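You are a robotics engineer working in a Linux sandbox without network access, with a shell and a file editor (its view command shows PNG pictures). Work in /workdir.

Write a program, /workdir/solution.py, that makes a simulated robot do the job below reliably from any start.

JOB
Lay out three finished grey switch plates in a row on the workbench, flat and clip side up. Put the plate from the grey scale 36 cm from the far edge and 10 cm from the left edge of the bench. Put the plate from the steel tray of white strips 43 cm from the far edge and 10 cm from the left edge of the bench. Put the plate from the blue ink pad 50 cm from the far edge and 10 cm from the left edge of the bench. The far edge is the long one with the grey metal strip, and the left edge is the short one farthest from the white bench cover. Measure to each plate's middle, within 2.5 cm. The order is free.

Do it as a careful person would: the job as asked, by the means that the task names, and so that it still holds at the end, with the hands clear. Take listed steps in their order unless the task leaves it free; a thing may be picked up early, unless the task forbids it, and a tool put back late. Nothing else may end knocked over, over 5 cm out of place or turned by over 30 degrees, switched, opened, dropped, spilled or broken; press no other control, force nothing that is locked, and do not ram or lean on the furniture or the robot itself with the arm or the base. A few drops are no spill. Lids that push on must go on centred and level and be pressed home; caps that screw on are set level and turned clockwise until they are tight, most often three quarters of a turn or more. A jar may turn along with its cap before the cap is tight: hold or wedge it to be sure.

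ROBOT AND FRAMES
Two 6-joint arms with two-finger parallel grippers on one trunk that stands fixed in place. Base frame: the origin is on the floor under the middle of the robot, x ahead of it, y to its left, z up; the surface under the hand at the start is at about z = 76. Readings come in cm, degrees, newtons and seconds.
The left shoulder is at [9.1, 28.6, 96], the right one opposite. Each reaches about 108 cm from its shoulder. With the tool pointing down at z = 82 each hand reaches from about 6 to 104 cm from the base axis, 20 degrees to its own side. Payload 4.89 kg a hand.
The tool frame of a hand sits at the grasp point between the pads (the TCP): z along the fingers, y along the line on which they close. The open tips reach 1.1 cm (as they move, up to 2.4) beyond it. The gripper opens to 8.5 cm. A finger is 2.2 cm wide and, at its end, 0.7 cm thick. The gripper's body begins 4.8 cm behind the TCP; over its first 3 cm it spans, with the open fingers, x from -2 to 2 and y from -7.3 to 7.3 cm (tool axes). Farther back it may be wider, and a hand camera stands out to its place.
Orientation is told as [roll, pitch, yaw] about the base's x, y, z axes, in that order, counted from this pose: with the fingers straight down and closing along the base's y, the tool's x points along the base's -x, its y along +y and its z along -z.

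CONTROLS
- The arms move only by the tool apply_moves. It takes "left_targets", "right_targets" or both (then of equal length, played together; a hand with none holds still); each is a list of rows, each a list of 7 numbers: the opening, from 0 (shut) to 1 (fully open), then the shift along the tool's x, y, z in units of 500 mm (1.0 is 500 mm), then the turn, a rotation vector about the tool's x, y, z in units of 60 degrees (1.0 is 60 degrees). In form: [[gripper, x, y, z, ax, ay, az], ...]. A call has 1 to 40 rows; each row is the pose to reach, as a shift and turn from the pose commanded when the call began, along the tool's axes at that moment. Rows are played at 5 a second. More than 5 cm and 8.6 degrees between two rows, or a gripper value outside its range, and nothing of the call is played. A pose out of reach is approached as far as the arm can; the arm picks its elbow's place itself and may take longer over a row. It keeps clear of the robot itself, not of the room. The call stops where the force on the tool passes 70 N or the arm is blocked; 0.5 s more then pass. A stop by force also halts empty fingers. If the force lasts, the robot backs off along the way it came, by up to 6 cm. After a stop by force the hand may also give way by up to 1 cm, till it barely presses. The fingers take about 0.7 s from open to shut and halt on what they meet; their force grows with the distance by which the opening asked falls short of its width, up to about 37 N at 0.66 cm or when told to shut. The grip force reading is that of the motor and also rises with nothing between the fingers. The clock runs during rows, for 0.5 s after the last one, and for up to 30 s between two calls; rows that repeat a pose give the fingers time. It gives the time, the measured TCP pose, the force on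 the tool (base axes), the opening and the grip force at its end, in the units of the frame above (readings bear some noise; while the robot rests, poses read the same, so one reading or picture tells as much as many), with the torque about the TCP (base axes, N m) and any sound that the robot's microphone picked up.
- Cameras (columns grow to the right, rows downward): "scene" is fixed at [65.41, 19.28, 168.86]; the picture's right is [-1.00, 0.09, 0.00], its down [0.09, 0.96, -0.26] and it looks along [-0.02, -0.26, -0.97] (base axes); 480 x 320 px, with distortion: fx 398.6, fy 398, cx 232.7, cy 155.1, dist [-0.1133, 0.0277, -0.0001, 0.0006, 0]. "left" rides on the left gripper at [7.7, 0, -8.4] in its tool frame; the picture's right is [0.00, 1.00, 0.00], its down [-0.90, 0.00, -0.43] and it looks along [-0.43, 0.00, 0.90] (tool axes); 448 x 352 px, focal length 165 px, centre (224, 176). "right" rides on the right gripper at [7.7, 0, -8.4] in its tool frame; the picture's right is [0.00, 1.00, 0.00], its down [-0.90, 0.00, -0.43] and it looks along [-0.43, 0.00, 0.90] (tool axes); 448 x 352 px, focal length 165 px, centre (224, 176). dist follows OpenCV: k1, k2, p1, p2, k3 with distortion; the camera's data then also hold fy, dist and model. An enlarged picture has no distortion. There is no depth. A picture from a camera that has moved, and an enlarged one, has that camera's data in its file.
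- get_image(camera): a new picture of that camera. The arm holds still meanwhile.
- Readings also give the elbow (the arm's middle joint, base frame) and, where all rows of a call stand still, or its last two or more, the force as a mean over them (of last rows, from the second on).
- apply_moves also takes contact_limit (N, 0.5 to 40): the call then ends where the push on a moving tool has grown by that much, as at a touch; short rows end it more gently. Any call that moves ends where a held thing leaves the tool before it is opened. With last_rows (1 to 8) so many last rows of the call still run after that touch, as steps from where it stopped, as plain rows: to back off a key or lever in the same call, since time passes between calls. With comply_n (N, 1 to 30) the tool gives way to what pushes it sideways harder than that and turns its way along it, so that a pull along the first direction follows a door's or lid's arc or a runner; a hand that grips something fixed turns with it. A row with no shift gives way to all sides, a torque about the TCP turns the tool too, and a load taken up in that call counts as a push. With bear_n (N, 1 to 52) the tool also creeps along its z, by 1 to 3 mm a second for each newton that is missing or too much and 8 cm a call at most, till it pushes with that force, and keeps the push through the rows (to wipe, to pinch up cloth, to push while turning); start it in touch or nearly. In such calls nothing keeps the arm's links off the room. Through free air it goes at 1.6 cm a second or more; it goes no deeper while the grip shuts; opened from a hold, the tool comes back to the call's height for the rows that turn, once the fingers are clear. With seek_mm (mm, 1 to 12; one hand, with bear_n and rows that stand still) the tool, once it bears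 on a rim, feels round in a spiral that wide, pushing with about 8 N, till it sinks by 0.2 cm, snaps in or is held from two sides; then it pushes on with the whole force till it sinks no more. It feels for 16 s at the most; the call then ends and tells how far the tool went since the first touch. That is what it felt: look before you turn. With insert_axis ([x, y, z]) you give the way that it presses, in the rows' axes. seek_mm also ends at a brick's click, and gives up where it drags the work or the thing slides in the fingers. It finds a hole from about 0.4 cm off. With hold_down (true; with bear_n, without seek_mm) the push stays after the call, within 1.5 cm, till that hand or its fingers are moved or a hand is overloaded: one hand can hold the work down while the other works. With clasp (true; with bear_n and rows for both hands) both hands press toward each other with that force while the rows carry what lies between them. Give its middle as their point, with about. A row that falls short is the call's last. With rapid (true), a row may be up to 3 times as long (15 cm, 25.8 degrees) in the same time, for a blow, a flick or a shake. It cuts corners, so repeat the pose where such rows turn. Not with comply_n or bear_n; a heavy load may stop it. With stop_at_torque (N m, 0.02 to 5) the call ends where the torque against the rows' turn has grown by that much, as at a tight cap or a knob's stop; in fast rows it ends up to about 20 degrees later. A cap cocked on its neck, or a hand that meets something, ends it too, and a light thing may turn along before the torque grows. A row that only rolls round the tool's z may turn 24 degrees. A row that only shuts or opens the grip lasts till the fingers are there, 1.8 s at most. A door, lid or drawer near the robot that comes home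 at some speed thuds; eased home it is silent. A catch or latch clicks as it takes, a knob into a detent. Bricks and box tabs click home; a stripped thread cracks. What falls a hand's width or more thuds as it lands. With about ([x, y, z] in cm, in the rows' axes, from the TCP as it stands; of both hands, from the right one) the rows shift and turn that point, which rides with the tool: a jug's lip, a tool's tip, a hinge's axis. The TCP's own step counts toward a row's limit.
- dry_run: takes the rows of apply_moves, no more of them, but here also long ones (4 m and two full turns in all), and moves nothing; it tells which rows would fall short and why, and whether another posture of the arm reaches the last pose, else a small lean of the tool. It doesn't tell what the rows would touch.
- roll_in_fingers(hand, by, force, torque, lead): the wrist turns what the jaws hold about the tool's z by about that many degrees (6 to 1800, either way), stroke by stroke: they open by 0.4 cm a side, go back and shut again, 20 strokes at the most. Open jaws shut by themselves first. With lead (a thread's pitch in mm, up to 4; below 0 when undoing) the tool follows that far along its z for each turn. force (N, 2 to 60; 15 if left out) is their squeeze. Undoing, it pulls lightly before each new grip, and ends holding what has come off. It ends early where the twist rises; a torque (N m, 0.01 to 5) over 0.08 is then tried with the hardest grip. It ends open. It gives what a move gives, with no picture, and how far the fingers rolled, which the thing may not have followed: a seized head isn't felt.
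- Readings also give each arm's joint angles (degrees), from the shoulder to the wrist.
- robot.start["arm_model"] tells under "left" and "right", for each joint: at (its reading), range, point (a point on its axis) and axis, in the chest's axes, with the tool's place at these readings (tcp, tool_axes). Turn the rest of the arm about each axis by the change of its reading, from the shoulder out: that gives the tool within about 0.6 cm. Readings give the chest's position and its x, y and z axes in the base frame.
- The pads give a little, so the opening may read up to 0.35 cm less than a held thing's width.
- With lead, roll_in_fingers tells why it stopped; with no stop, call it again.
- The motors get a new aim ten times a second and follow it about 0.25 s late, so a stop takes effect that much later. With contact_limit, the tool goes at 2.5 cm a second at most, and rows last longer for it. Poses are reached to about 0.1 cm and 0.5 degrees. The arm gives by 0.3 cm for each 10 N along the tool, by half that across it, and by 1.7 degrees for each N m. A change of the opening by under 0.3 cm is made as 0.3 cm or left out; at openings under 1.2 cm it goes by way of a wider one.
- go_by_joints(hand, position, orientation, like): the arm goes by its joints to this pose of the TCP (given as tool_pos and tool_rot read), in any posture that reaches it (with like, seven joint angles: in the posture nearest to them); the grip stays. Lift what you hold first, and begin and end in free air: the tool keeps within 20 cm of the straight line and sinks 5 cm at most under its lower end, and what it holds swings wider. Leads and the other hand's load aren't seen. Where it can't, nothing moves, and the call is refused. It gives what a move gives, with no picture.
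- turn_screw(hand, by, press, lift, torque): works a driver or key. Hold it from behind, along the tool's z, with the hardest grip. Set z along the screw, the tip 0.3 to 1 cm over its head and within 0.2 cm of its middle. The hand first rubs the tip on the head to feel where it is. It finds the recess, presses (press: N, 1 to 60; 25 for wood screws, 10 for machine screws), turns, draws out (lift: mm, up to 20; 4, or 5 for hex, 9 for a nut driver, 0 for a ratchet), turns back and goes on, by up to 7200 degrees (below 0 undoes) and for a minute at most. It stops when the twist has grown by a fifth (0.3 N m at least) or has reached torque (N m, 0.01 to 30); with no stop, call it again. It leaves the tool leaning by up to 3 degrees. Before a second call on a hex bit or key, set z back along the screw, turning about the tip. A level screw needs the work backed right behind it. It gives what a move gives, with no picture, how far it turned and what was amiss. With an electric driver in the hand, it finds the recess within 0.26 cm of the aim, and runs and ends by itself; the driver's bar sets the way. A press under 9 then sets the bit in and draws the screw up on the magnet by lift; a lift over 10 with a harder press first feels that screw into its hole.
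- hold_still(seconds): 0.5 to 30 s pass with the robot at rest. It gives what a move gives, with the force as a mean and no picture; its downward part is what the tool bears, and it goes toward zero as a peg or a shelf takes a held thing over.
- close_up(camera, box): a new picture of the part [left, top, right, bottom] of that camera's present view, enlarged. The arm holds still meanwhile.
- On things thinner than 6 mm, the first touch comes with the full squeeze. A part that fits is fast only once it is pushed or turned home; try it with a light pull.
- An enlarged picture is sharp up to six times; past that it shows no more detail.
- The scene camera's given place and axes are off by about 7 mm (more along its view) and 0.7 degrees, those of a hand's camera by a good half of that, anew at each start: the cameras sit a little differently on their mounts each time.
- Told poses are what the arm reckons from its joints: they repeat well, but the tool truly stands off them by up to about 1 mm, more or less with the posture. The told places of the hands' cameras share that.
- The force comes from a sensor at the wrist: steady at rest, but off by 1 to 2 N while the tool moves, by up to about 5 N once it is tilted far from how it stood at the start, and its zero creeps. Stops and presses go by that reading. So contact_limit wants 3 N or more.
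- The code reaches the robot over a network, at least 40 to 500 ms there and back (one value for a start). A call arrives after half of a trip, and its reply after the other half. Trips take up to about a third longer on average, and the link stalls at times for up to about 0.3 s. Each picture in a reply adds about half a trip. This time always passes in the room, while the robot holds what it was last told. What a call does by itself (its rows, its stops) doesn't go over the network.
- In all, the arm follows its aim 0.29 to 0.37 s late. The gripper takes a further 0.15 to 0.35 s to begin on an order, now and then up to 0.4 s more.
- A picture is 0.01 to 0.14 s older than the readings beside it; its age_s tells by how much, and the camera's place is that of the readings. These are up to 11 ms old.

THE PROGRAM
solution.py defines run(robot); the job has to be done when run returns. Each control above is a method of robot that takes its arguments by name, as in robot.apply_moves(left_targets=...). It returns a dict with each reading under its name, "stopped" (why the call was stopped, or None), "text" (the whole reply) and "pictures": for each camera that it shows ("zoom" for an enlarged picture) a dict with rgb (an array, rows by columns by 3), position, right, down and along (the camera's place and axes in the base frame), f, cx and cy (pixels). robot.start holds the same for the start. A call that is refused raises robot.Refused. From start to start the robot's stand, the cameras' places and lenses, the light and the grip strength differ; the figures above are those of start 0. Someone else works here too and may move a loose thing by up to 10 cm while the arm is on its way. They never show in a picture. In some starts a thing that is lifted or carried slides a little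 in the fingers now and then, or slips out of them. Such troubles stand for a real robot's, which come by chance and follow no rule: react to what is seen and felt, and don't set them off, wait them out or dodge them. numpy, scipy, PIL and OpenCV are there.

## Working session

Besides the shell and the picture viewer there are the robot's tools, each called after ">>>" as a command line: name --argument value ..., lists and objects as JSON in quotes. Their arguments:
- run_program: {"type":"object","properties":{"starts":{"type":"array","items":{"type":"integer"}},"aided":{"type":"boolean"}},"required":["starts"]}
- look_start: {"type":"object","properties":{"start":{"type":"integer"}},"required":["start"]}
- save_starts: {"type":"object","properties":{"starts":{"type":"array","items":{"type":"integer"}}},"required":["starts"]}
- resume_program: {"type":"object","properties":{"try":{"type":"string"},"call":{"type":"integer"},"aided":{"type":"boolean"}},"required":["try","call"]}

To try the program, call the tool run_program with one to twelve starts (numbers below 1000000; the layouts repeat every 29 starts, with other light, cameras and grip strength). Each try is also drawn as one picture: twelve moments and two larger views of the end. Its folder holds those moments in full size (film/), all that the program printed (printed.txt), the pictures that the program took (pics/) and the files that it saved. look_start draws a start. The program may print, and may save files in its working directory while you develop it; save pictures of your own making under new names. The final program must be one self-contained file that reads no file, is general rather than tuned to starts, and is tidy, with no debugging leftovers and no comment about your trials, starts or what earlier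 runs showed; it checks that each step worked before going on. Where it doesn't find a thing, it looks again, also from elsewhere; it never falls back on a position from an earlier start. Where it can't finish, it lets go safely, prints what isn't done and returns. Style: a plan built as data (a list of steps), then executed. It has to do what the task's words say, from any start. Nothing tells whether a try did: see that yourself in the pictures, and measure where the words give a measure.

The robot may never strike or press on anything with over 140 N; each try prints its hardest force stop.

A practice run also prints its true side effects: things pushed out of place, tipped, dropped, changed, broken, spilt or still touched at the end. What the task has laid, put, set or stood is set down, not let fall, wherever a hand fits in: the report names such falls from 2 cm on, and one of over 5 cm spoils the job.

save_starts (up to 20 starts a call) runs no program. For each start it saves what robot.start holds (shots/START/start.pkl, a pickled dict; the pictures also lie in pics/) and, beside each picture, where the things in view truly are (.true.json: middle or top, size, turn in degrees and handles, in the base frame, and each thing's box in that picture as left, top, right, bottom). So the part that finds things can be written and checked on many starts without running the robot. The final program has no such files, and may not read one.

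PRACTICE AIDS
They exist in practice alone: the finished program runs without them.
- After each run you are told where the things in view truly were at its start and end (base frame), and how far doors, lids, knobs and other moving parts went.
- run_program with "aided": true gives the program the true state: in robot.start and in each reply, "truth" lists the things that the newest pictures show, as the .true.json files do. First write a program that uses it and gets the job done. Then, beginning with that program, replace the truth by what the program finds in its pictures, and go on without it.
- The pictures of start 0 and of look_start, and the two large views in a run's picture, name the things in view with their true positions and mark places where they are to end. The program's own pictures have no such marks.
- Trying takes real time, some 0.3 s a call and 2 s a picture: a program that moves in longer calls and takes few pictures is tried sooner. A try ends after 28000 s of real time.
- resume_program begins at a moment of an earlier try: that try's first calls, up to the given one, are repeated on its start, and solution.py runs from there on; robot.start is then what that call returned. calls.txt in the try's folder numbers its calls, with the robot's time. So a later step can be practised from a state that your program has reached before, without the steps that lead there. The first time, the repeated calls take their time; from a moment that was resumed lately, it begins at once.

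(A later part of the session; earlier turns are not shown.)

>>> run_program --starts '[2424,2525,2626,2727,2828,2929,3030,3131,3232,3333,3434,3535]'

```text
start 2424: the program ran to its end; ended at 109 s after 123 calls; force stops 0; side effects: none; picture: runs/029_start2424/film.png
truly, at the start (base frame, cm): assembled switch plate middle [91.2, 5.0, 78.0], turned 90.0 degrees; assembled switch plate middle [69.6, -8.0, 77.6], turned 90.0 degrees; assembled switch plate middle [41.0, 0.0, 77.8], turned 90.0 degrees; white plastic strip middle [48.8, -2.2, 77.0], turned 180.0 degrees; white plastic strip middle [46.4, -2.5, 77.0], turned 180.0 degrees; white plastic strip middle [44.0, -2.2, 77.0], turned 180.0 degrees; ink pad middle [66.0, -8.0, 76.8], turned 90.0 degrees; fitted contact clip middle [69.6, -7.4, 77.7], turned 90.0 degrees; white plastic strip middle [41.6, -2.5, 77.0], turned 180.0 degrees; white plastic strip middle [39.2, -2.2, 77.0], turned 180.0 degrees; fitted contact clip middle [41.0, 0.6, 77.9], turned 90.0 degrees; steel tray middle [41.0, 0.0, 77.2], turned 180.0 degrees; white plastic strip middle [36.8, -2.5, 77.0], turned 180.0 degrees; white plastic strip middle [34.4, -2.2, 77.0], turned 180.0 degrees; metal scoop middle [40.0, -50.0, 78.1], turned 90.0 degrees; red plastic bag middle [87.9, -32.2, 77.4]
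truly, at the end (base frame, cm): assembled switch plate middle [74.1, 9.8, 76.2], turned 90.0 degrees; assembled switch plate middle [60.1, 9.8, 76.2], turned 90.0 degrees; assembled switch plate middle [67.0, 9.9, 76.2], turned 90.0 degrees; fitted contact clip middle [67.0, 10.5, 76.3], turned 90.0 degrees; fitted contact clip middle [60.1, 10.4, 76.3], turned 90.0 degrees; metal scoop middle [40.0, -50.0, 78.1], turned 90.0 degrees; ink pad middle [66.0, -8.0, 76.8], turned 90.0 degrees; digital scale middle [93.0, 5.0, 76.9], turned 90.0 degrees; hand brush middle [37.5, -75.4, 79.9], turned 90.0 degrees; white plastic strip middle [48.8, -2.2, 77.0], turned 180.0 degrees; white plastic strip middle [46.4, -2.5, 77.0], turned 180.0 degrees; digital scale tare button middle [101.6, 10.5, 77.9], slid to -0.0 (shut 0.0, open 0.2); white plastic strip middle [44.0, -2.2, 77.0], turned 180.0 degrees; white plastic strip middle [41.6, -2.5, 77.0], turned 180.0 degrees; steel tray middle [41.0, 0.0, 77.2], turned -180.0 degrees; steel clip dish middle [63.0, -72.5, 76.5], turned 94.0 degrees
truly, parts that move: digital scale tare button slides from 0 (shut) to 2 (open) mm: -0 at the start, -0 to -0 on the way, -0 at the end

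start 2525: the program ran to its end; ended at 138 s after 141 calls; force stops 0; side effects: none; picture: runs/029_start2525/film.png
truly, at the start (base frame, cm): assembled switch plate middle [91.2, 5.0, 78.0], turned 90.0 degrees; workbench top [80.0, -78.0, 76.0], turned 90.0 degrees; assembled switch plate middle [69.6, -8.0, 77.6], turned 90.0 degrees; assembled switch plate middle [41.0, 0.0, 77.8], turned 90.0 degrees; white plastic strip middle [48.8, -2.2, 77.0], turned 180.0 degrees; white plastic strip middle [46.4, -2.5, 77.0], turned 180.0 degrees; white plastic strip middle [44.0, -2.2, 77.0], turned 180.0 degrees; ink pad middle [66.0, -8.0, 76.8], turned 90.0 degrees; white plastic strip middle [41.6, -2.5, 77.0], turned 180.0 degrees; fitted contact clip middle [41.0, 0.6, 77.9], turned 90.0 degrees; white plastic strip middle [39.2, -2.2, 77.0], turned 180.0 degrees; steel tray middle [41.0, 0.0, 77.2], turned 180.0 degrees; white plastic strip middle [36.8, -2.5, 77.0], turned 180.0 degrees; white plastic strip middle [34.4, -2.2, 77.0], turned 180.0 degrees
truly, at the end (base frame, cm): assembled switch plate middle [73.8, 10.0, 76.2], turned 90.0 degrees; workbench top [80.0, -78.0, 76.0], turned 90.0 degrees; assembled switch plate middle [59.9, 10.1, 76.2], turned 90.0 degrees; assembled switch plate middle [66.8, 10.0, 76.2], turned 90.0 degrees; fitted contact clip middle [73.8, 10.6, 76.3], turned 90.0 degrees; fitted contact clip middle [66.8, 10.6, 76.3], turned 90.0 degrees; fitted contact clip middle [59.9, 10.7, 76.3], turned 90.0 degrees; metal scoop middle [40.0, -50.0, 78.1], turned 90.0 degrees; ink pad middle [66.0, -8.0, 76.8], turned 90.0 degrees; digital scale middle [93.0, 5.0, 76.9], turned 90.0 degrees; hand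 brush middle [37.5, -75.4, 79.9], turned 90.0 degrees; white plastic strip middle [48.8, -2.2, 77.0], turned 180.0 degrees; white plastic strip middle [46.4, -2.5, 77.0], turned 180.0 degrees; digital scale tare button middle [101.6, 10.5, 77.9], slid to -0.0 (shut 0.0, open 0.2); white plastic strip middle [44.0, -2.2, 77.0], turned 180.0 degrees; white plastic strip middle [41.6, -2.5, 77.0], turned 180.0 degrees
truly, parts that move: digital scale tare button slides from 0 (shut) to 2 (open) mm: -0 at the start, -0 to -0 on the way, -0 at the end
Trying again with the plate from the ink pad: stopped in row 8 (left hand): the held thing left the tool; the commanded pose is now the measured one

start 2626: the program ran to its end; ended at 108 s after 123 calls; force stops 0; side effects: none; picture: runs/029_start2626/film.png
truly, at the start (base frame, cm): assembled switch plate middle [86.2, 5.0, 78.0], turned 90.0 degrees; workbench top [75.0, -78.0, 76.0], turned 90.0 degrees; assembled switch plate middle [64.6, -8.0, 77.6], turned 90.0 degrees; assembled switch plate middle [36.0, 0.0, 77.8], turned 90.0 degrees; ink pad middle [61.0, -8.0, 76.8], turned 90.0 degrees; white plastic strip middle [43.8, -2.2, 77.0], turned 180.0 degrees; red plastic bag middle [82.9, -32.2, 77.4]; white plastic strip middle [41.4, -2.5, 77.0], turned 180.0 degrees; white plastic strip middle [39.0, -2.2, 77.0], turned 180.0 degrees; white plastic strip middle [36.6, -2.5, 77.0], turned 180.0 degrees; small parts tin middle [89.5, -29.9, 76.7], turned 148.0 degrees; white plastic strip middle [34.2, -2.2, 77.0], turned 180.0 degrees; steel tray middle [36.0, 0.0, 77.2], turned 180.0 degrees; white plastic strip middle [31.8, -2.5, 77.0], turned 180.0 degrees
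truly, at the end (base frame, cm): assembled switch plate middle [68.7, 9.8, 76.2], turned 90.0 degrees; assembled switch plate middle [54.6, 9.9, 76.2], turned 90.0 degrees; assembled switch plate middle [61.6, 10.0, 76.2], turned 90.0 degrees; fitted contact clip middle [68.7, 10.5, 76.3], turned 90.0 degrees; fitted contact clip middle [61.6, 10.6, 76.3], turned 90.0 degrees; fitted contact clip middle [54.6, 10.5, 76.3], turned 90.0 degrees; ink pad middle [61.0, -8.0, 76.8], turned 90.0 degrees; metal scoop middle [35.0, -50.0, 78.1], turned 90.0 degrees; digital scale middle [88.0, 5.0, 76.9], turned 90.0 degrees; white plastic strip middle [43.8, -2.2, 77.0], turned -180.0 degrees; hand brush middle [32.5, -75.4, 79.9], turned 90.0 degrees; white plastic strip middle [41.4, -2.5, 77.0], turned -180.0 degrees; digital scale tare button middle [96.6, 10.5, 77.9], slid to -0.0 (shut 0.0, open 0.2); white plastic strip middle [39.0, -2.2, 77.0], turned -180.0 degrees; steel clip dish middle [58.0, -72.5, 76.5], turned 94.0 degrees; white plastic strip middle [36.6, -2.5, 77.0], turned 180.0 degrees
truly, parts that move: digital scale tare button slides from 0 (shut) to 2 (open) mm: -0 at the start, -0 to -0 on the way, -0 at the end

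start 2727: the program ran to its end; ended at 105 s after 123 calls; force stops 0; side effects: none; picture: runs/029_start2727/film.png
truly, at the start (base frame, cm): assembled switch plate middle [86.2, 5.0, 78.0], turned 90.0 degrees; assembled switch plate middle [64.6, -8.0, 77.6], turned 90.0 degrees; assembled switch plate middle [36.0, 0.0, 77.8], turned 90.0 degrees; fitted contact clip middle [64.6, -7.4, 77.7], turned 90.0 degrees; ink pad middle [61.0, -8.0, 76.8], turned 90.0 degrees; white plastic strip middle [43.8, -2.2, 77.0], turned 180.0 degrees; white plastic strip middle [41.4, -2.5, 77.0], turned 180.0 degrees; white plastic strip middle [39.0, -2.2, 77.0], turned 180.0 degrees; white plastic strip middle [36.6, -2.5, 77.0], turned 180.0 degrees; fitted contact clip middle [36.0, 0.6, 77.9], turned 90.0 degrees; white plastic strip middle [34.2, -2.2, 77.0], turned 180.0 degrees; steel tray middle [36.0, 0.0, 77.2], turned 180.0 degrees; white plastic strip middle [31.8, -2.5, 77.0], turned 180.0 degrees; white plastic strip middle [29.4, -2.2, 77.0], turned 180.0 degrees; red plastic bag middle [82.9, -32.2, 77.4]; fitted contact clip middle [86.2, 5.6, 78.1], turned 90.0 degrees
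truly, at the end (base frame, cm): assembled switch plate middle [69.0, 9.9, 76.2], turned 90.0 degrees; assembled switch plate middle [55.0, 9.9, 76.2], turned 89.0 degrees; assembled switch plate middle [62.0, 9.8, 76.2], turned 90.0 degrees; fitted contact clip middle [69.0, 10.5, 76.3], turned 90.0 degrees; fitted contact clip middle [62.0, 10.4, 76.3], turned 90.0 degrees; fitted contact clip middle [55.0, 10.5, 76.3], turned 89.0 degrees; ink pad middle [61.0, -8.0, 76.8], turned 90.0 degrees; metal scoop middle [35.0, -50.0, 78.1], turned 90.0 degrees; digital scale middle [88.0, 5.0, 76.9], turned 90.0 degrees; white plastic strip middle [43.8, -2.2, 77.0], turned 180.0 degrees; hand brush middle [32.5, -75.4, 79.9], turned 90.0 degrees; white plastic strip middle [41.4, -2.5, 77.0], turned 180.0 degrees; digital scale tare button middle [96.6, 10.5, 77.9], slid to -0.0 (shut 0.0, open 0.2); white plastic strip middle [39.0, -2.2, 77.0], turned 180.0 degrees; steel clip dish middle [58.0, -72.5, 76.5], turned 94.0 degrees; white plastic strip middle [36.6, -2.5, 77.0], turned -180.0 degrees
truly, parts that move: digital scale tare button slides from 0 (shut) to 2 (open) mm: -0 at the start, -0 to -0 on the way, -0 at the end

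start 2828: the program ran to its end; ended at 156 s after 125 calls; force stops 0; side effects: none; picture: runs/029_start2828/film.png
truly, at the start (base frame, cm): assembled switch plate middle [91.2, 10.0, 78.0], turned 90.0 degrees; assembled switch plate middle [69.6, -3.0, 77.6], turned 90.0 degrees; assembled switch plate middle [41.0, 5.0, 77.8], turned 90.0 degrees; white plastic strip middle [48.8, 2.8, 77.0], turned 180.0 degrees; ink pad middle [66.0, -3.0, 76.8], turned 90.0 degrees; white plastic strip middle [46.4, 2.5, 77.0], turned 180.0 degrees; white plastic strip middle [44.0, 2.8, 77.0], turned 180.0 degrees; white plastic strip middle [41.6, 2.5, 77.0], turned 180.0 degrees; fitted contact clip middle [41.0, 5.6, 77.9], turned 90.0 degrees; white plastic strip middle [39.2, 2.8, 77.0], turned 180.0 degrees; steel tray middle [41.0, 5.0, 77.2], turned 180.0 degrees; white plastic strip middle [36.8, 2.5, 77.0], turned 180.0 degrees; white plastic strip middle [34.4, 2.8, 77.0], turned 180.0 degrees; red plastic bag middle [87.9, -27.2, 77.4]
truly, at the end (base frame, cm): assembled switch plate middle [73.5, 14.9, 76.2], turned 90.0 degrees; assembled switch plate middle [59.6, 15.0, 76.2], turned 90.0 degrees; assembled switch plate middle [66.5, 15.1, 76.2], turned 90.0 degrees; fitted contact clip middle [73.5, 15.5, 76.3], turned 90.0 degrees; fitted contact clip middle [66.5, 15.7, 76.3], turned 90.0 degrees; fitted contact clip middle [59.6, 15.6, 76.3], turned 90.0 degrees; metal scoop middle [40.0, -45.0, 78.1], turned 90.0 degrees; ink pad middle [66.0, -3.0, 76.8], turned 90.0 degrees; hand brush middle [37.5, -70.4, 79.9], turned 90.0 degrees; digital scale middle [93.0, 10.0, 76.9], turned 90.0 degrees; white plastic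 strip middle [48.8, 2.8, 77.0], turned 180.0 degrees; white plastic strip middle [46.4, 2.5, 77.0], turned 180.0 degrees; digital scale tare button middle [101.6, 15.5, 77.9], slid to -0.0 (shut 0.0, open 0.2); white plastic strip middle [44.0, 2.8, 77.0], turned 180.0 degrees; steel clip dish middle [63.0, -67.5, 76.5], turned 94.0 degrees; white plastic strip middle [41.6, 2.5, 77.0], turned 180.0 degrees
truly, parts that move: digital scale tare button slides from 0 (shut) to 2 (open) mm: -0 at the start, -0 to -0 on the way, -0 at the end

start 2929: the program ran to its end; ended at 115 s after 124 calls; force stops 0; side effects: none; picture: runs/029_start2929/film.png
truly, at the start (base frame, cm): assembled switch plate middle [91.2, 10.0, 78.0], turned 90.0 degrees; assembled switch plate middle [69.6, -3.0, 77.6], turned 90.0 degrees; assembled switch plate middle [41.0, 5.0, 77.8], turned 90.0 degrees; white plastic strip middle [48.8, 2.8, 77.0], turned 180.0 degrees; ink pad middle [66.0, -3.0, 76.8], turned 90.0 degrees; white plastic strip middle [46.4, 2.5, 77.0], turned 180.0 degrees; white plastic strip middle [44.0, 2.8, 77.0], turned 180.0 degrees; white plastic strip middle [41.6, 2.5, 77.0], turned 180.0 degrees; fitted contact clip middle [41.0, 5.6, 77.9], turned 90.0 degrees; white plastic strip middle [39.2, 2.8, 77.0], turned 180.0 degrees; steel tray middle [41.0, 5.0, 77.2], turned 180.0 degrees; white plastic strip middle [36.8, 2.5, 77.0], turned 180.0 degrees; white plastic strip middle [34.4, 2.8, 77.0], turned 180.0 degrees; red plastic bag middle [87.9, -27.2, 77.4]; metal scoop middle [40.0, -45.0, 78.1], turned 90.0 degrees
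truly, at the end (base frame, cm): assembled switch plate middle [73.8, 15.0, 76.2], turned 90.0 degrees; assembled switch plate middle [59.8, 15.0, 76.2], turned 90.0 degrees; assembled switch plate middle [66.9, 14.9, 76.2], turned 90.0 degrees; fitted contact clip middle [73.8, 15.6, 76.3], turned 90.0 degrees; fitted contact clip middle [66.9, 15.5, 76.3], turned 90.0 degrees; fitted contact clip middle [59.8, 15.6, 76.3], turned 90.0 degrees; metal scoop middle [40.0, -45.0, 78.1], turned 90.0 degrees; ink pad middle [66.0, -3.0, 76.8], turned 90.0 degrees; hand brush middle [37.5, -70.4, 79.9], turned 90.0 degrees; digital scale middle [93.0, 10.0, 76.9], turned 90.0 degrees; white plastic strip middle [48.8, 2.8, 77.0], turned 180.0 degrees; white plastic strip middle [46.4, 2.5, 77.0], turned 180.0 degrees; digital scale tare button middle [101.6, 15.5, 77.9], slid to -0.0 (shut 0.0, open 0.2); white plastic strip middle [44.0, 2.8, 77.0], turned 180.0 degrees; steel clip dish middle [63.0, -67.5, 76.5], turned 94.0 degrees; white plastic strip middle [41.6, 2.5, 77.0], turned 180.0 degrees
truly, parts that move: digital scale tare button slides from 0 (shut) to 2 (open) mm: -0 at the start, -0 to -0 on the way, -0 at the end

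start 3030: the program ran to its end; ended at 119 s after 123 calls; force stops 0; side effects: none; picture: runs/029_start3030/film.png
truly, at the start (base frame, cm): assembled switch plate middle [91.2, 5.0, 78.0], turned 90.0 degrees; assembled switch plate middle [69.6, -8.0, 77.6], turned 90.0 degrees; assembled switch plate middle [41.0, 0.0, 77.8], turned 90.0 degrees; fitted contact clip middle [69.6, -7.4, 77.7], turned 90.0 degrees; ink pad middle [66.0, -8.0, 76.8], turned 90.0 degrees; white plastic strip middle [48.8, -2.2, 77.0], turned 180.0 degrees; white plastic strip middle [46.4, -2.5, 77.0], turned 180.0 degrees; white plastic strip middle [44.0, -2.2, 77.0], turned 180.0 degrees; white plastic strip middle [41.6, -2.5, 77.0], turned 180.0 degrees; red plastic bag middle [87.9, -32.2, 77.4]; fitted contact clip middle [41.0, 0.6, 77.9], turned 90.0 degrees; white plastic strip middle [39.2, -2.2, 77.0], turned 180.0 degrees; steel tray middle [41.0, 0.0, 77.2], turned 180.0 degrees; white plastic strip middle [36.8, -2.5, 77.0], turned 180.0 degrees; white plastic strip middle [34.4, -2.2, 77.0], turned 180.0 degrees; small parts tin middle [94.5, -29.9, 76.7], turned 148.0 degrees
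truly, at the end (base frame, cm): assembled switch plate middle [73.5, 10.1, 76.2], turned 90.0 degrees; assembled switch plate middle [59.5, 10.1, 76.2], turned 89.0 degrees; assembled switch plate middle [66.4, 10.0, 76.2], turned 90.0 degrees; fitted contact clip middle [73.5, 10.7, 76.3], turned 90.0 degrees; fitted contact clip middle [66.4, 10.7, 76.3], turned 90.0 degrees; fitted contact clip middle [59.5, 10.8, 76.3], turned 89.0 degrees; metal scoop middle [40.0, -50.0, 78.1], turned 90.0 degrees; ink pad middle [66.0, -8.0, 76.8], turned 90.0 degrees; digital scale middle [93.0, 5.0, 76.9], turned 90.0 degrees; hand brush middle [37.5, -75.4, 79.9], turned 90.0 degrees; white plastic strip middle [48.8, -2.2, 77.0], turned -180.0 degrees; white plastic strip middle [46.4, -2.5, 77.0], turned -180.0 degrees; digital scale tare button middle [101.6, 10.5, 77.9], slid to -0.0 (shut 0.0, open 0.2); white plastic strip middle [44.0, -2.2, 77.0], turned -180.0 degrees; white plastic strip middle [41.6, -2.5, 77.0], turned 180.0 degrees; steel tray middle [41.0, 0.0, 77.2], turned -180.0 degrees
truly, parts that move: digital scale tare button slides from 0 (shut) to 2 (open) mm: -0 at the start, -0 to -0 on the way, -0 at the end; pliers handle turns from 0 (shut) to 17 (open) degrees: 0 at the start, 0 to 0 on the way, 0 at the end

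start 3131: the program ran to its end; ended at 118 s after 123 calls; force stops 0; side effects: none; picture: runs/029_start3131/film.png
truly, at the start (base frame, cm): assembled switch plate middle [91.2, 5.0, 78.0], turned 90.0 degrees; workbench top [80.0, -78.0, 76.0], turned 90.0 degrees; assembled switch plate middle [69.6, -8.0, 77.6], turned 90.0 degrees; assembled switch plate middle [41.0, 0.0, 77.8], turned 90.0 degrees; white plastic strip middle [48.8, -2.2, 77.0], turned 180.0 degrees; white plastic strip middle [46.4, -2.5, 77.0], turned 180.0 degrees; white plastic strip middle [44.0, -2.2, 77.0], turned 180.0 degrees; ink pad middle [66.0, -8.0, 76.8], turned 90.0 degrees; fitted contact clip middle [69.6, -7.4, 77.7], turned 90.0 degrees; white plastic strip middle [41.6, -2.5, 77.0], turned 180.0 degrees; white plastic strip middle [39.2, -2.2, 77.0], turned 180.0 degrees; fitted contact clip middle [41.0, 0.6, 77.9], turned 90.0 degrees; steel tray middle [41.0, 0.0, 77.2], turned 180.0 degrees; white plastic strip middle [36.8, -2.5, 77.0], turned 180.0 degrees; white plastic strip middle [34.4, -2.2, 77.0], turned 180.0 degrees; digital scale middle [93.0, 5.0, 76.9], turned 90.0 degrees
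truly, at the end (base frame, cm): assembled switch plate middle [73.7, 9.9, 76.2], turned 90.0 degrees; workbench top [80.0, -78.0, 76.0], turned 90.0 degrees; assembled switch plate middle [59.6, 10.0, 76.2], turned 89.0 degrees; assembled switch plate middle [66.7, 10.1, 76.2], turned 90.0 degrees; fitted contact clip middle [66.7, 10.7, 76.3], turned 90.0 degrees; fitted contact clip middle [59.6, 10.7, 76.3], turned 89.0 degrees; metal scoop middle [40.0, -50.0, 78.1], turned 90.0 degrees; ink pad middle [66.0, -8.0, 76.8], turned 90.0 degrees; digital scale middle [93.0, 5.0, 76.9], turned 90.0 degrees; hand brush middle [37.5, -75.4, 79.9], turned 90.0 degrees; white plastic strip middle [48.8, -2.2, 77.0], turned 180.0 degrees; white plastic strip middle [46.4, -2.5, 77.0], turned 180.0 degrees; digital scale tare button middle [101.6, 10.5, 77.9], slid to -0.0 (shut 0.0, open 0.2); white plastic strip middle [44.0, -2.2, 77.0], turned 180.0 degrees; white plastic strip middle [41.6, -2.5, 77.0], turned -180.0 degrees; steel tray middle [41.0, 0.0, 77.2], turned 180.0 degrees
truly, parts that move: digital scale tare button slides from 0 (shut) to 2 (open) mm: -0 at the start, -0 to -0 on the way, -0 at the end

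start 3232: the program ran to its end; ended at 120 s after 121 calls; force stops 0; side effects: none; picture: runs/029_start3232/film.png
truly, at the start (base frame, cm): assembled switch plate middle [86.2, 5.0, 78.0], turned 90.0 degrees; assembled switch plate middle [64.6, -8.0, 77.6], turned 90.0 degrees; assembled switch plate middle [36.0, 0.0, 77.8], turned 90.0 degrees; ink pad middle [61.0, -8.0, 76.8], turned 90.0 degrees; white plastic strip middle [43.8, -2.2, 77.0], turned 180.0 degrees; white plastic strip middle [41.4, -2.5, 77.0], turned 180.0 degrees; white plastic strip middle [39.0, -2.2, 77.0], turned 180.0 degrees; white plastic strip middle [36.6, -2.5, 77.0], turned 180.0 degrees; fitted contact clip middle [36.0, 0.6, 77.9], turned 90.0 degrees; white plastic strip middle [34.2, -2.2, 77.0], turned 180.0 degrees; steel tray middle [36.0, 0.0, 77.2], turned 180.0 degrees; white plastic strip middle [31.8, -2.5, 77.0], turned 180.0 degrees; white plastic strip middle [29.4, -2.2, 77.0], turned 180.0 degrees; red plastic bag middle [82.9, -32.2, 77.4]; metal scoop middle [35.0, -50.0, 78.1], turned 90.0 degrees
truly, at the end (base frame, cm): assembled switch plate middle [69.2, 9.8, 76.2], turned 89.0 degrees; assembled switch plate middle [55.2, 10.1, 76.2], turned 89.0 degrees; assembled switch plate middle [62.2, 10.0, 76.2], turned 90.0 degrees; fitted contact clip middle [69.2, 10.4, 76.3], turned 89.0 degrees; fitted contact clip middle [62.3, 10.6, 76.3], turned 90.0 degrees; fitted contact clip middle [55.2, 10.7, 76.3], turned 89.0 degrees; ink pad middle [61.0, -8.0, 76.8], turned 90.0 degrees; metal scoop middle [35.0, -50.0, 78.1], turned 90.0 degrees; digital scale middle [88.0, 5.0, 76.9], turned 90.0 degrees; white plastic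 strip middle [43.8, -2.2, 77.0], turned 180.0 degrees; hand brush middle [32.5, -75.4, 79.9], turned 90.0 degrees; white plastic strip middle [41.4, -2.5, 77.0], turned 180.0 degrees; digital scale tare button middle [96.6, 10.5, 77.9], slid to -0.0 (shut 0.0, open 0.2); white plastic strip middle [39.0, -2.2, 77.0], turned 180.0 degrees; steel clip dish middle [58.0, -72.5, 76.5], turned 94.0 degrees; white plastic strip middle [36.6, -2.5, 77.0], turned 180.0 degrees
truly, parts that move: digital scale tare button slides from 0 (shut) to 2 (open) mm: -0 at the start, -0 to -0 on the way, -0 at the end

start 3333: the program ran to its end; ended at 126 s after 126 calls; force stops 0; side effects: none; picture: runs/029_start3333/film.png
truly, at the start (base frame, cm): assembled switch plate middle [91.2, 5.0, 78.0], turned 90.0 degrees; workbench top [80.0, -78.0, 76.0], turned 90.0 degrees; assembled switch plate middle [69.6, -8.0, 77.6], turned 90.0 degrees; assembled switch plate middle [41.0, 0.0, 77.8], turned 90.0 degrees; fitted contact clip middle [41.0, 0.6, 77.9], turned 90.0 degrees; white plastic strip middle [48.8, -2.2, 77.0], turned 180.0 degrees; white plastic strip middle [46.4, -2.5, 77.0], turned 180.0 degrees; steel tray middle [41.0, 0.0, 77.2], turned 180.0 degrees; white plastic strip middle [44.0, -2.2, 77.0], turned 180.0 degrees; ink pad middle [66.0, -8.0, 76.8], turned 90.0 degrees; white plastic strip middle [41.6, -2.5, 77.0], turned 180.0 degrees; white plastic strip middle [39.2, -2.2, 77.0], turned 180.0 degrees; white plastic strip middle [36.8, -2.5, 77.0], turned 180.0 degrees; red plastic bag middle [87.9, -32.2, 77.4]; white plastic strip middle [34.4, -2.2, 77.0], turned 180.0 degrees; small parts tin middle [94.5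, -29.9, 76.7], turned 148.0 degrees
truly, at the end (base frame, cm): assembled switch plate middle [73.9, 10.0, 76.2], turned 90.0 degrees; assembled switch plate middle [60.1, 9.6, 76.2], turned 83.0 degrees; assembled switch plate middle [66.9, 9.9, 76.2], turned 90.0 degrees; fitted contact clip middle [66.9, 10.5, 76.3], turned 90.0 degrees; fitted contact clip middle [60.2, 10.2, 76.3], turned 83.0 degrees; metal scoop middle [40.0, -50.0, 78.1], turned 90.0 degrees; ink pad middle [66.0, -8.0, 76.8], turned 90.0 degrees; digital scale middle [93.0, 5.0, 76.9], turned 90.0 degrees; hand brush middle [37.5, -75.4, 79.9], turned 90.0 degrees; white plastic strip middle [48.8, -2.2, 77.0], turned 180.0 degrees; white plastic strip middle [46.4, -2.5, 77.0], turned 180.0 degrees; digital scale tare button middle [101.6, 10.5, 77.9], slid to -0.0 (shut 0.0, open 0.2); white plastic strip middle [44.0, -2.2, 77.0], turned 180.0 degrees; white plastic strip middle [41.6, -2.5, 77.0], turned -180.0 degrees; steel tray middle [41.0, 0.0, 77.2], turned 180.0 degrees; steel clip dish middle [63.0, -72.5, 76.5], turned 94.0 degrees
truly, parts that move: digital scale tare button slides from 0 (shut) to 2 (open) mm: -0 at the start, -0 to -0 on the way, -0 at the end
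Trying again with the plate from the ink pad: stopped in row 10 (left hand): the held thing left the tool; the commanded pose is now the measured one

start 3434: the program ran to its end; ended at 108 s after 124 calls; force stops 0; side effects: none; picture: runs/029_start3434/film.png
truly, at the start (base frame, cm): assembled switch plate middle [91.2, 10.0, 78.0], turned 90.0 degrees; workbench top [80.0, -73.0, 76.0], turned 90.0 degrees; assembled switch plate middle [69.6, -3.0, 77.6], turned 90.0 degrees; assembled switch plate middle [41.0, 5.0, 77.8], turned 90.0 degrees; red plastic bag middle [87.9, -27.2, 77.4]; fitted contact clip middle [69.6, -2.4, 77.7], turned 90.0 degrees; ink pad middle [66.0, -3.0, 76.8], turned 90.0 degrees; small parts tin middle [94.5, -24.9, 76.7], turned 148.0 degrees; pliers handle middle [96.0, -32.8, 76.6], turned to 0.0 degrees (shut 0.0, open 17.0); bag of contact clips middle [87.6, -46.1, 76.5]; flat-nose pliers middle [93.8, -37.4, 76.6], turned 91.0 degrees; plastic sprue middle [101.6, -27.0, 76.2], turned -177.0 degrees; white plastic strip middle [48.8, 2.8, 77.0], turned 180.0 degrees; plastic sprue middle [102.7, -25.5, 76.3], turned 169.0 degrees; white plastic strip middle [46.4, 2.5, 77.0], turned 180.0 degrees; metal scoop middle [40.0, -45.0, 78.1], turned 90.0 degrees
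truly, at the end (base frame, cm): assembled switch plate middle [74.0, 14.9, 76.2], turned 90.0 degrees; assembled switch plate middle [60.1, 14.8, 76.2], turned 91.0 degrees; assembled switch plate middle [67.1, 14.7, 76.2], turned 90.0 degrees; fitted contact clip middle [67.1, 15.3, 76.3], turned 90.0 degrees; fitted contact clip middle [60.1, 15.5, 76.3], turned 91.0 degrees; metal scoop middle [40.0, -45.0, 78.1], turned 90.0 degrees; ink pad middle [66.0, -3.0, 76.8], turned 90.0 degrees; hand brush middle [37.5, -70.4, 79.9], turned 90.0 degrees; digital scale middle [93.0, 10.0, 76.9], turned 90.0 degrees; white plastic strip middle [48.8, 2.8, 77.0], turned 180.0 degrees; white plastic strip middle [46.4, 2.5, 77.0], turned 180.0 degrees; digital scale tare button middle [101.6, 15.5, 77.9], slid to -0.0 (shut 0.0, open 0.2); white plastic strip middle [44.0, 2.8, 77.0], turned 180.0 degrees; steel clip dish middle [63.0, -67.5, 76.5], turned 94.0 degrees; contact clip middle [64.1, -68.9, 76.5], turned 147.0 degrees; white plastic strip middle [41.6, 2.5, 77.0], turned 180.0 degrees
truly, parts that move: pliers handle turns from 0 (shut) to 17 (open) degrees: 0 at the start, 0 to 0 on the way, 0 at the end; digital scale tare button slides from 0 (shut) to 2 (open) mm: -0 at the start, -0 to -0 on the way, -0 at the end

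start 3535: the program ran to its end; ended at 189 s after 157 calls; force stops 0; side effects: none; picture: runs/029_start3535/film.png
truly, at the start (base frame, cm): assembled switch plate middle [91.2, 5.0, 78.0], turned 90.0 degrees; workbench top [80.0, -78.0, 76.0], turned 90.0 degrees; assembled switch plate middle [69.6, -8.0, 77.6], turned 90.0 degrees; assembled switch plate middle [41.0, 0.0, 77.8], turned 90.0 degrees; ink pad middle [66.0, -8.0, 76.8], turned 90.0 degrees; white plastic strip middle [48.8, -2.2, 77.0], turned 180.0 degrees; white plastic strip middle [46.4, -2.5, 77.0], turned 180.0 degrees; white plastic strip middle [44.0, -2.2, 77.0], turned 180.0 degrees; white plastic strip middle [41.6, -2.5, 77.0], turned 180.0 degrees; fitted contact clip middle [41.0, 0.6, 77.9], turned 90.0 degrees; white plastic strip middle [39.2, -2.2, 77.0], turned 180.0 degrees; steel tray middle [41.0, 0.0, 77.2], turned 180.0 degrees; white plastic strip middle [36.8, -2.5, 77.0], turned 180.0 degrees; white plastic strip middle [34.4, -2.2, 77.0], turned 180.0 degrees; red plastic bag middle [87.9, -32.2, 77.4]; digital scale middle [93.0, 5.0, 76.9], turned 90.0 degrees
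truly, at the end (base frame, cm): assembled switch plate middle [73.5, 9.7, 76.2], turned 90.0 degrees; workbench top [80.0, -78.0, 76.0], turned 90.0 degrees; assembled switch plate middle [59.7, 9.8, 76.2], turned 91.0 degrees; assembled switch plate middle [66.6, 9.9, 76.2], turned 90.0 degrees; fitted contact clip middle [66.6, 10.5, 76.3], turned 90.0 degrees; fitted contact clip middle [59.7, 10.4, 76.3], turned 91.0 degrees; metal scoop middle [40.0, -50.0, 78.1], turned 90.0 degrees; ink pad middle [66.0, -8.0, 76.8], turned 90.0 degrees; digital scale middle [93.0, 5.0, 76.9], turned 90.0 degrees; hand brush middle [37.5, -75.4, 79.9], turned 90.0 degrees; white plastic strip middle [48.8, -2.2, 77.0], turned -180.0 degrees; white plastic strip middle [46.4, -2.5, 77.0], turned -180.0 degrees; digital scale tare button middle [101.6, 10.5, 77.9], slid to -0.0 (shut 0.0, open 0.2); white plastic strip middle [44.0, -2.2, 77.0], turned -180.0 degrees; white plastic strip middle [41.6, -2.5, 77.0], turned 180.0 degrees; steel tray middle [41.0, 0.0, 77.2], turned -180.0 degrees
truly, parts that move: digital scale tare button slides from 0 (shut) to 2 (open) mm: -0 at the start, -0 to -0 on the way, -0 at the end
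Trying again with the plate from the tray: stopped in row 13 (left hand): the held thing left the tool; the commanded pose is now the measured one
Trying again with the plate from the ink pad: stopped in row 8 (left hand): the held thing left the tool; the commanded pose is now the measured one
```

View /workdir/runs/029_start3535/film.png

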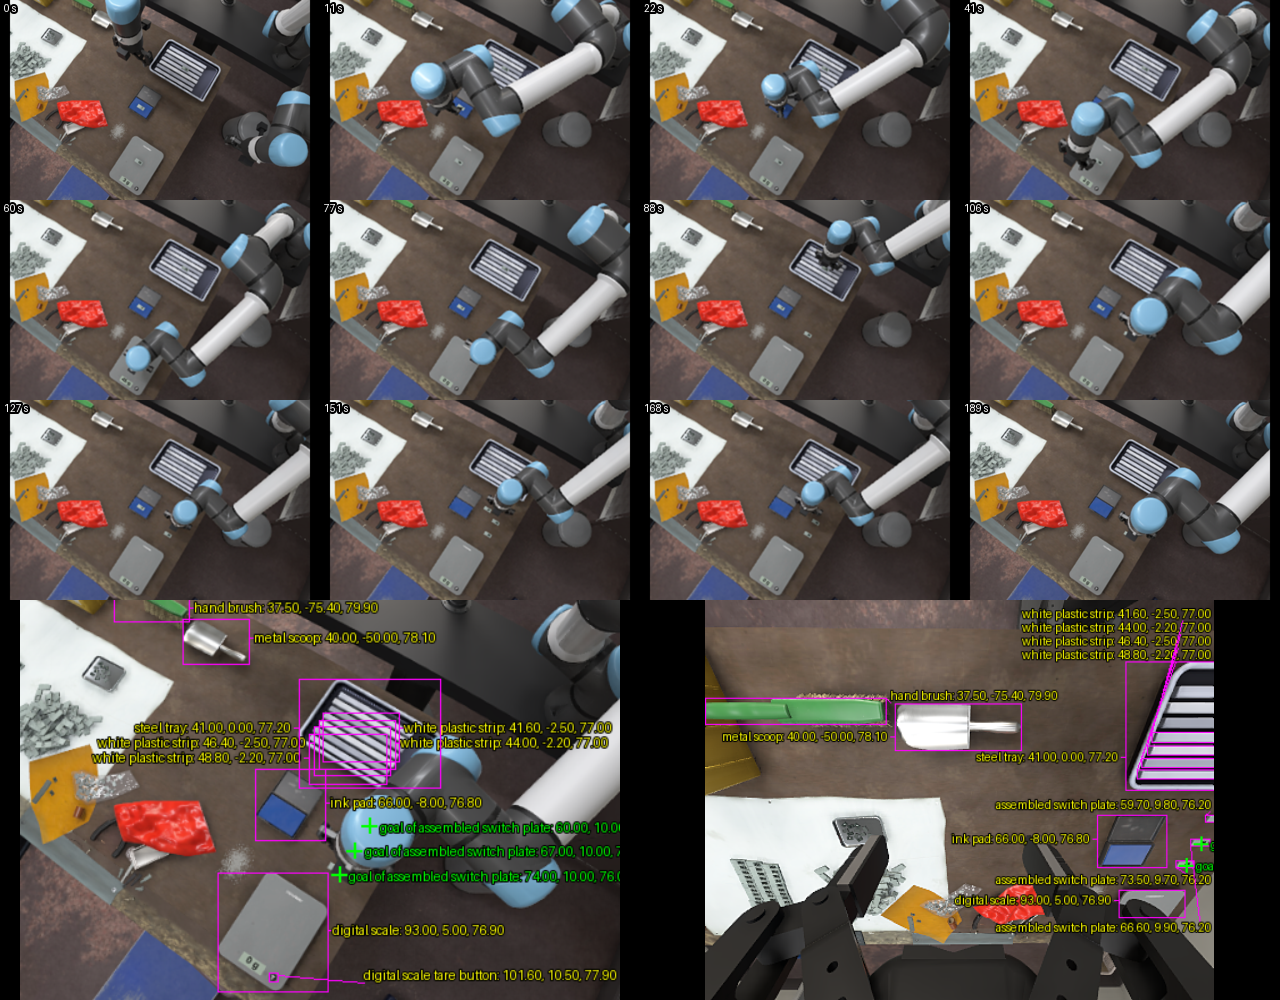

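View /workdir/runs/029_start3333/film.png

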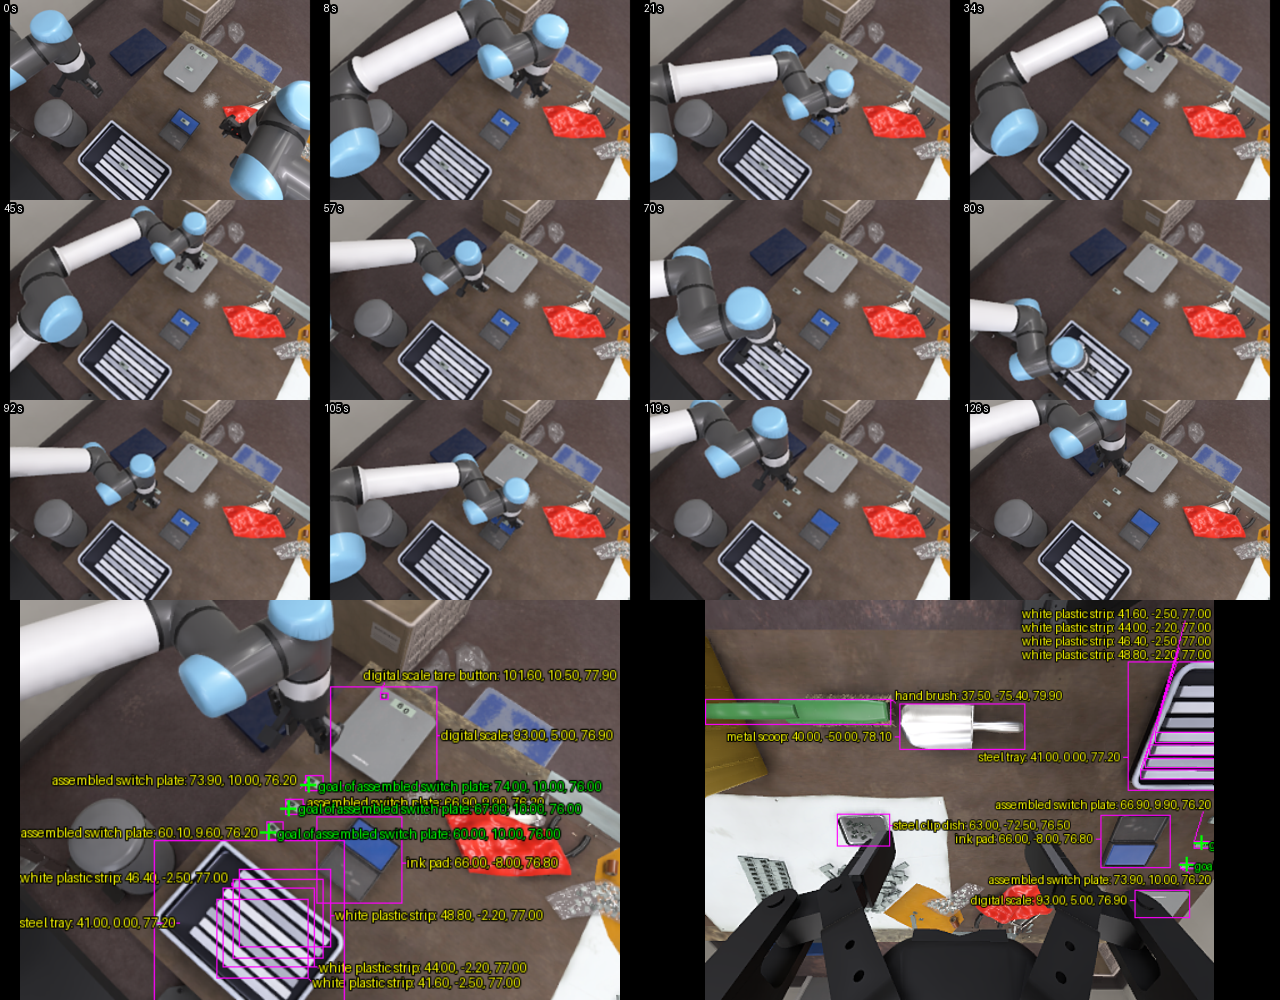

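View /workdir/runs/029_start2525/film.png

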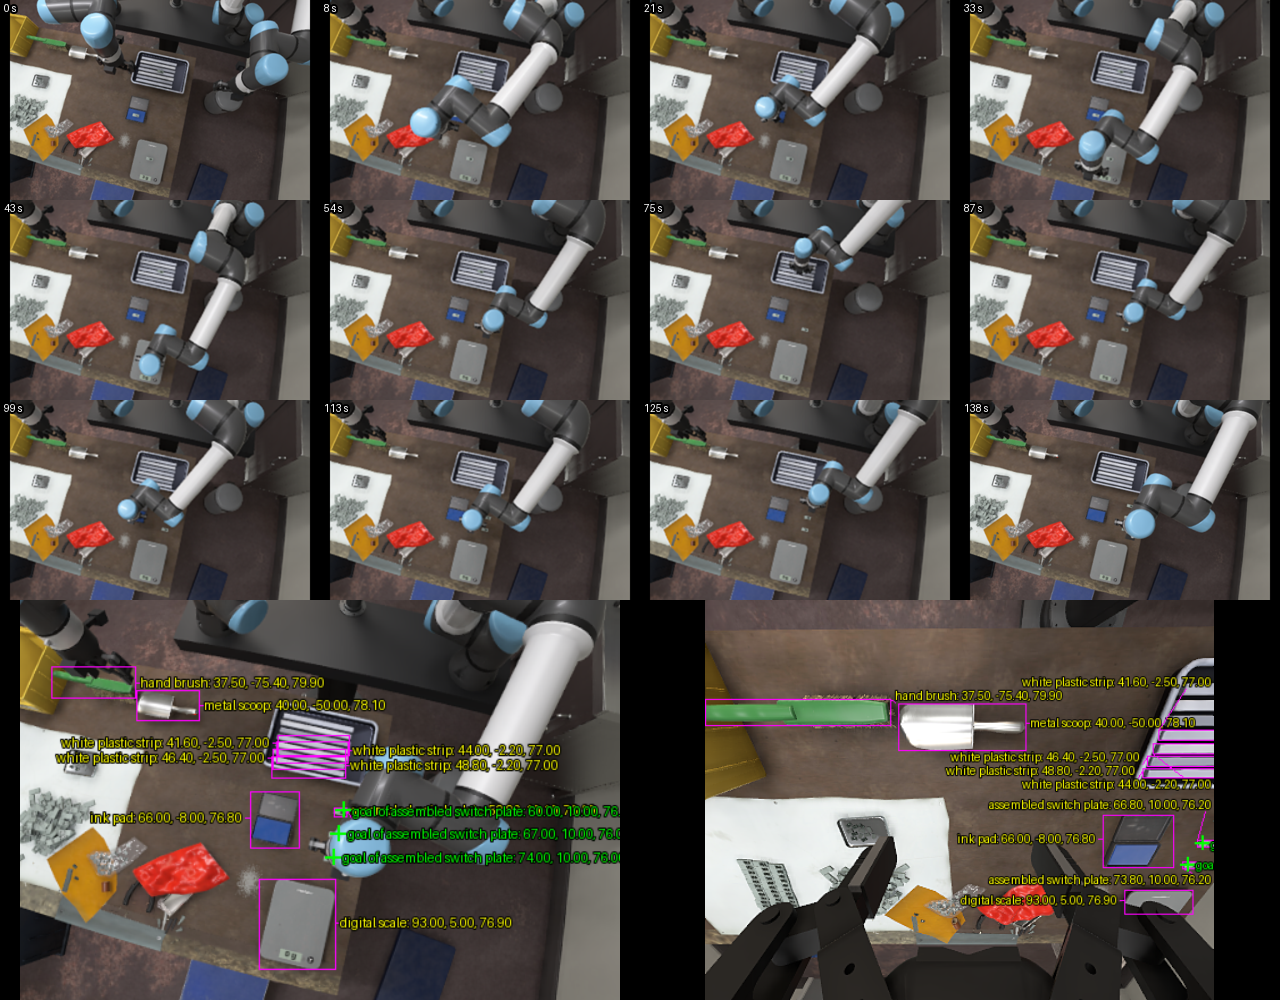

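```bash
cd /workdir && md5sum solution.py && ls -d runs/*start37 runs/*start38; for d in runs/*start37 runs/*start38; do echo "== $d"; tail -8 $d/printed.txt; done; echo; for d in runs/027_* runs/029_*; do echo "== $d: $(cat $d/printed.txt 2>/dev/null | cut -c1-130)"; done
```

```text
5a4b1b00cb008622da18e484b973ed5a  solution.py
runs/024_start37
runs/024_start38
== runs/024_start37
    self.move(self.position + 4 * UP)
    ~~~~~~~~~^^^^^^^^^^^^^^^^^^^^^^^^
  File "solution.py", line 779, in w
    try: r=fn(self,*a,**k)
           ~~^^^^^^^^^^^^^
  File "solution.py", line 387, in move
    raise Setback(self.reply["stopped"] or "the hand fell short")
<run_path>.Setback: the hand fell short
== runs/024_start38
    self.move(self.position + 4 * UP)
    ~~~~~~~~~^^^^^^^^^^^^^^^^^^^^^^^^
  File "solution.py", line 779, in w
    try: r=fn(self,*a,**k)
           ~~^^^^^^^^^^^^^
  File "solution.py", line 387, in move
    raise Setback(self.reply["stopped"] or "the hand fell short")
<run_path>.Setback: the hand fell short

== runs/027_start1212: 
== runs/027_start1313: Trying again with the plate from the scale: stopped in row 5 (left hand): the held thing left the tool; the commanded pose is now 
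== runs/027_start1414: 
== runs/027_start1515: 
== runs/027_start1616: 
== runs/027_start1717: 
== runs/027_start1818: 
== runs/027_start1919: 
== runs/027_start2020: 
== runs/027_start2121: Trying again with the plate from the ink pad: stopped in row 10 (left hand): the held thing left the tool; the commanded pose is n
== runs/027_start2222: 
== runs/027_start2323: 
== runs/029_start2424: 
== runs/029_start2525: Trying again with the plate from the ink pad: stopped in row 8 (left hand): the held thing left the tool; the commanded pose is no
== runs/029_start2626: 
== runs/029_start2727: 
== runs/029_start2828: 
== runs/029_start2929: 
== runs/029_start3030: 
== runs/029_start3131: 
== runs/029_start3232: 
== runs/029_start3333: Trying again with the plate from the ink pad: stopped in row 10 (left hand): the held thing left the tool; the commanded pose is n
== runs/029_start3434: 
== runs/029_start3535: Trying again with the plate from the tray: stopped in row 13 (left hand): the held thing left the tool; the commanded pose is now 
Trying again with the plate from the ink pad: stopped in row 8 (left hand): the held thing left the tool; the commanded pose is no
```

```bash
cd /workdir && tail -22 runs/029_start3333/calls.txt | cut -c1-220; ls runs/029_start3333/pics | tail -12; echo; for s in 027_start1313 027_start2121 029_start2525 029_start3535; do echo $s $(wc -l < runs/$s/calls.txt); done; grep -n "def in_place" -A12 solution.py; grep -n "def transfer" -A62 solution.py
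```

```text
105 100.6 s apply_moves
106 104.7 s apply_moves
107 106.0 s apply_moves
108 108.4 s apply_moves
109 109.8 s apply_moves
110 112.9 s apply_moves
111 114.3 s apply_moves
112 115.8 s apply_moves
113 116.0 s dry_run
114 117.9 s apply_moves
115 118.1 s get_image
116 118.5 s close_up
117 118.9 s dry_run
118 121.0 s apply_moves
119 121.2 s get_image
120 121.5 s close_up
121 121.9 s dry_run
122 124.0 s apply_moves
123 124.2 s get_image
124 124.5 s close_up
125 124.9 s close_up
126 125.4 s close_up
138_left.json
138_left.png
139_zoom.json
139_zoom.png
142_left.json
142_left.png
143_zoom.json
143_zoom.png
144_zoom.json
144_zoom.png
145_zoom.json
145_zoom.png

027_start1313 144
027_start2121 138
029_start2525 141
029_start3535 157
545:    def in_place(self, name, plate):
546-        return (plate.side == "clip" and apart(plate.top, self.goals[name]) < 0.8
547-                and plate.top[2] - THICKNESS - BENCH_Z < 0.8
548-                and abs(fold(plate.heading - self.goal_heading)) < 15)
549-
550-    def seen_at_goal(self, name, pic):
551-        """Whether a picture from well above shows a plate at its goal, clip side up."""
552-        top = self.goals[name] + THICKNESS * UP
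553-        plate = self.sight(name, pic, top, 3)
554-        return (plate is not None and plate.side == "clip"
555-                and apart(along_ray(pic, plate.top, top[2]), top) < 1.5)
556-
557-    # Handling
605:    def transfer(self, name, plate, misses):
606-        """Move a plate to its goal or, if its clip side is not up, turn it on by one side.
607-        After a miss the plate is gripped in another way. True if it was lifted."""
608-        grips = [(span, slide, twist) for twist in TWISTS for span, slide in GRIPS
609-                 if plate.side != "edge" or span == LENGTH]
610-        target, leans, roll, lifted = self.goals[name], LEANS, 0, False
611-        if plate.side != "clip":
612-            target = self.turning_place(name)
613-            if not misses:
614-                first, last = ROLLS[plate.side]
615-                leans, roll = (first,), last - first
616-        try:
617-            span, slide, twist = grips[misses % len(grips)]
618-            yaw, lean, middle = self.pick_up(plate, span, slide, twist, leans)
619-            lifted = True
620-            yaw += fold(self.goal_heading - plate.heading - twist)
621-            self.carry(middle, target, attitude(yaw, lean + roll))
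622-            self.plates[name] = Plate(target + THICKNESS * UP, self.goal_heading)
623-        except Setback as setback:
624-            print(f"Trying again with the plate from the {name}: {setback}")
625-            if lifted:
626-                self.plates[name] = Plate(at_height(self.hand.position, BENCH_Z + 1.3), doubt=ROUGH)
627-        self.hand.let_go()
628-        return lifted
629-
630-    # Steps of the plan
631-
632-    def identify_plates(self):
633-        if not (self.name_plates(self.picture("scene"), AREA_CENTRE, AREA_RADIUS)
634-                or any(self.name_plates(*overview) for overview in self.overviews())
635-                or self.plates):
636-            raise Setback("no plate is to be seen")
637-        self.idle_hand.park()
638-        self.hand.gap = LOOSE * LENGTH
639-
640-    def calibrate_camera(self):
641-        """Solve for the camera's offset on its mount from views all round one plate."""
642-        names = sorted(self.plates, key=lambda key: apart(self.plates[key].top, AREA_CENTRE))
643-        for name in 2 * names:
644-            plate, equations, sightings = self.locate(name, [SLANT_VIEW]), [], []
645-            for yaw, lean in CALIBRATION_VIEWS:
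646-                axes = attitude(fold(plate.heading - 90) + yaw, lean)
647-                if not self.hand.reaches(plate.top - axes @ SLANT_VIEW, axes):
648-                    continue
649-                self.hand.move(plate.top - axes @ SLANT_VIEW, axes)
650-                pic = self.picture()
651-                seen = self.sight(name, pic, plate.top, 4)
652-                if seen:
653-                    equations.append(np.hstack([np.eye(3), -self.hand.axes]))
654-                    sightings.append(along_ray(pic, seen.top, plate.top[2]) if yaw else seen.top)
655-            if len(sightings) >= len(CALIBRATION_VIEWS) - 1:
656-                equations, sightings = np.vstack(equations), np.hstack(sightings)
657-                solved = np.linalg.lstsq(equations, sightings, rcond=None)[0]
658-                if abs(equations @ solved - sightings).max() < 0.3:
659-                    self.plates[name] = replace(plate, top=solved[:3])
660-                    self.camera_error = solved[3:]
661-                    return
662-        raise Setback("the views of a plate don't agree")
663-
664-    def mark_out_row(self):
665-        for _ in range(2):
666-            (on_left, left_heading), (on_far, far_heading) = map(self.measure_edge, (90, 0))
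667-            if abs(left_heading - far_heading - 90) < 4:
```

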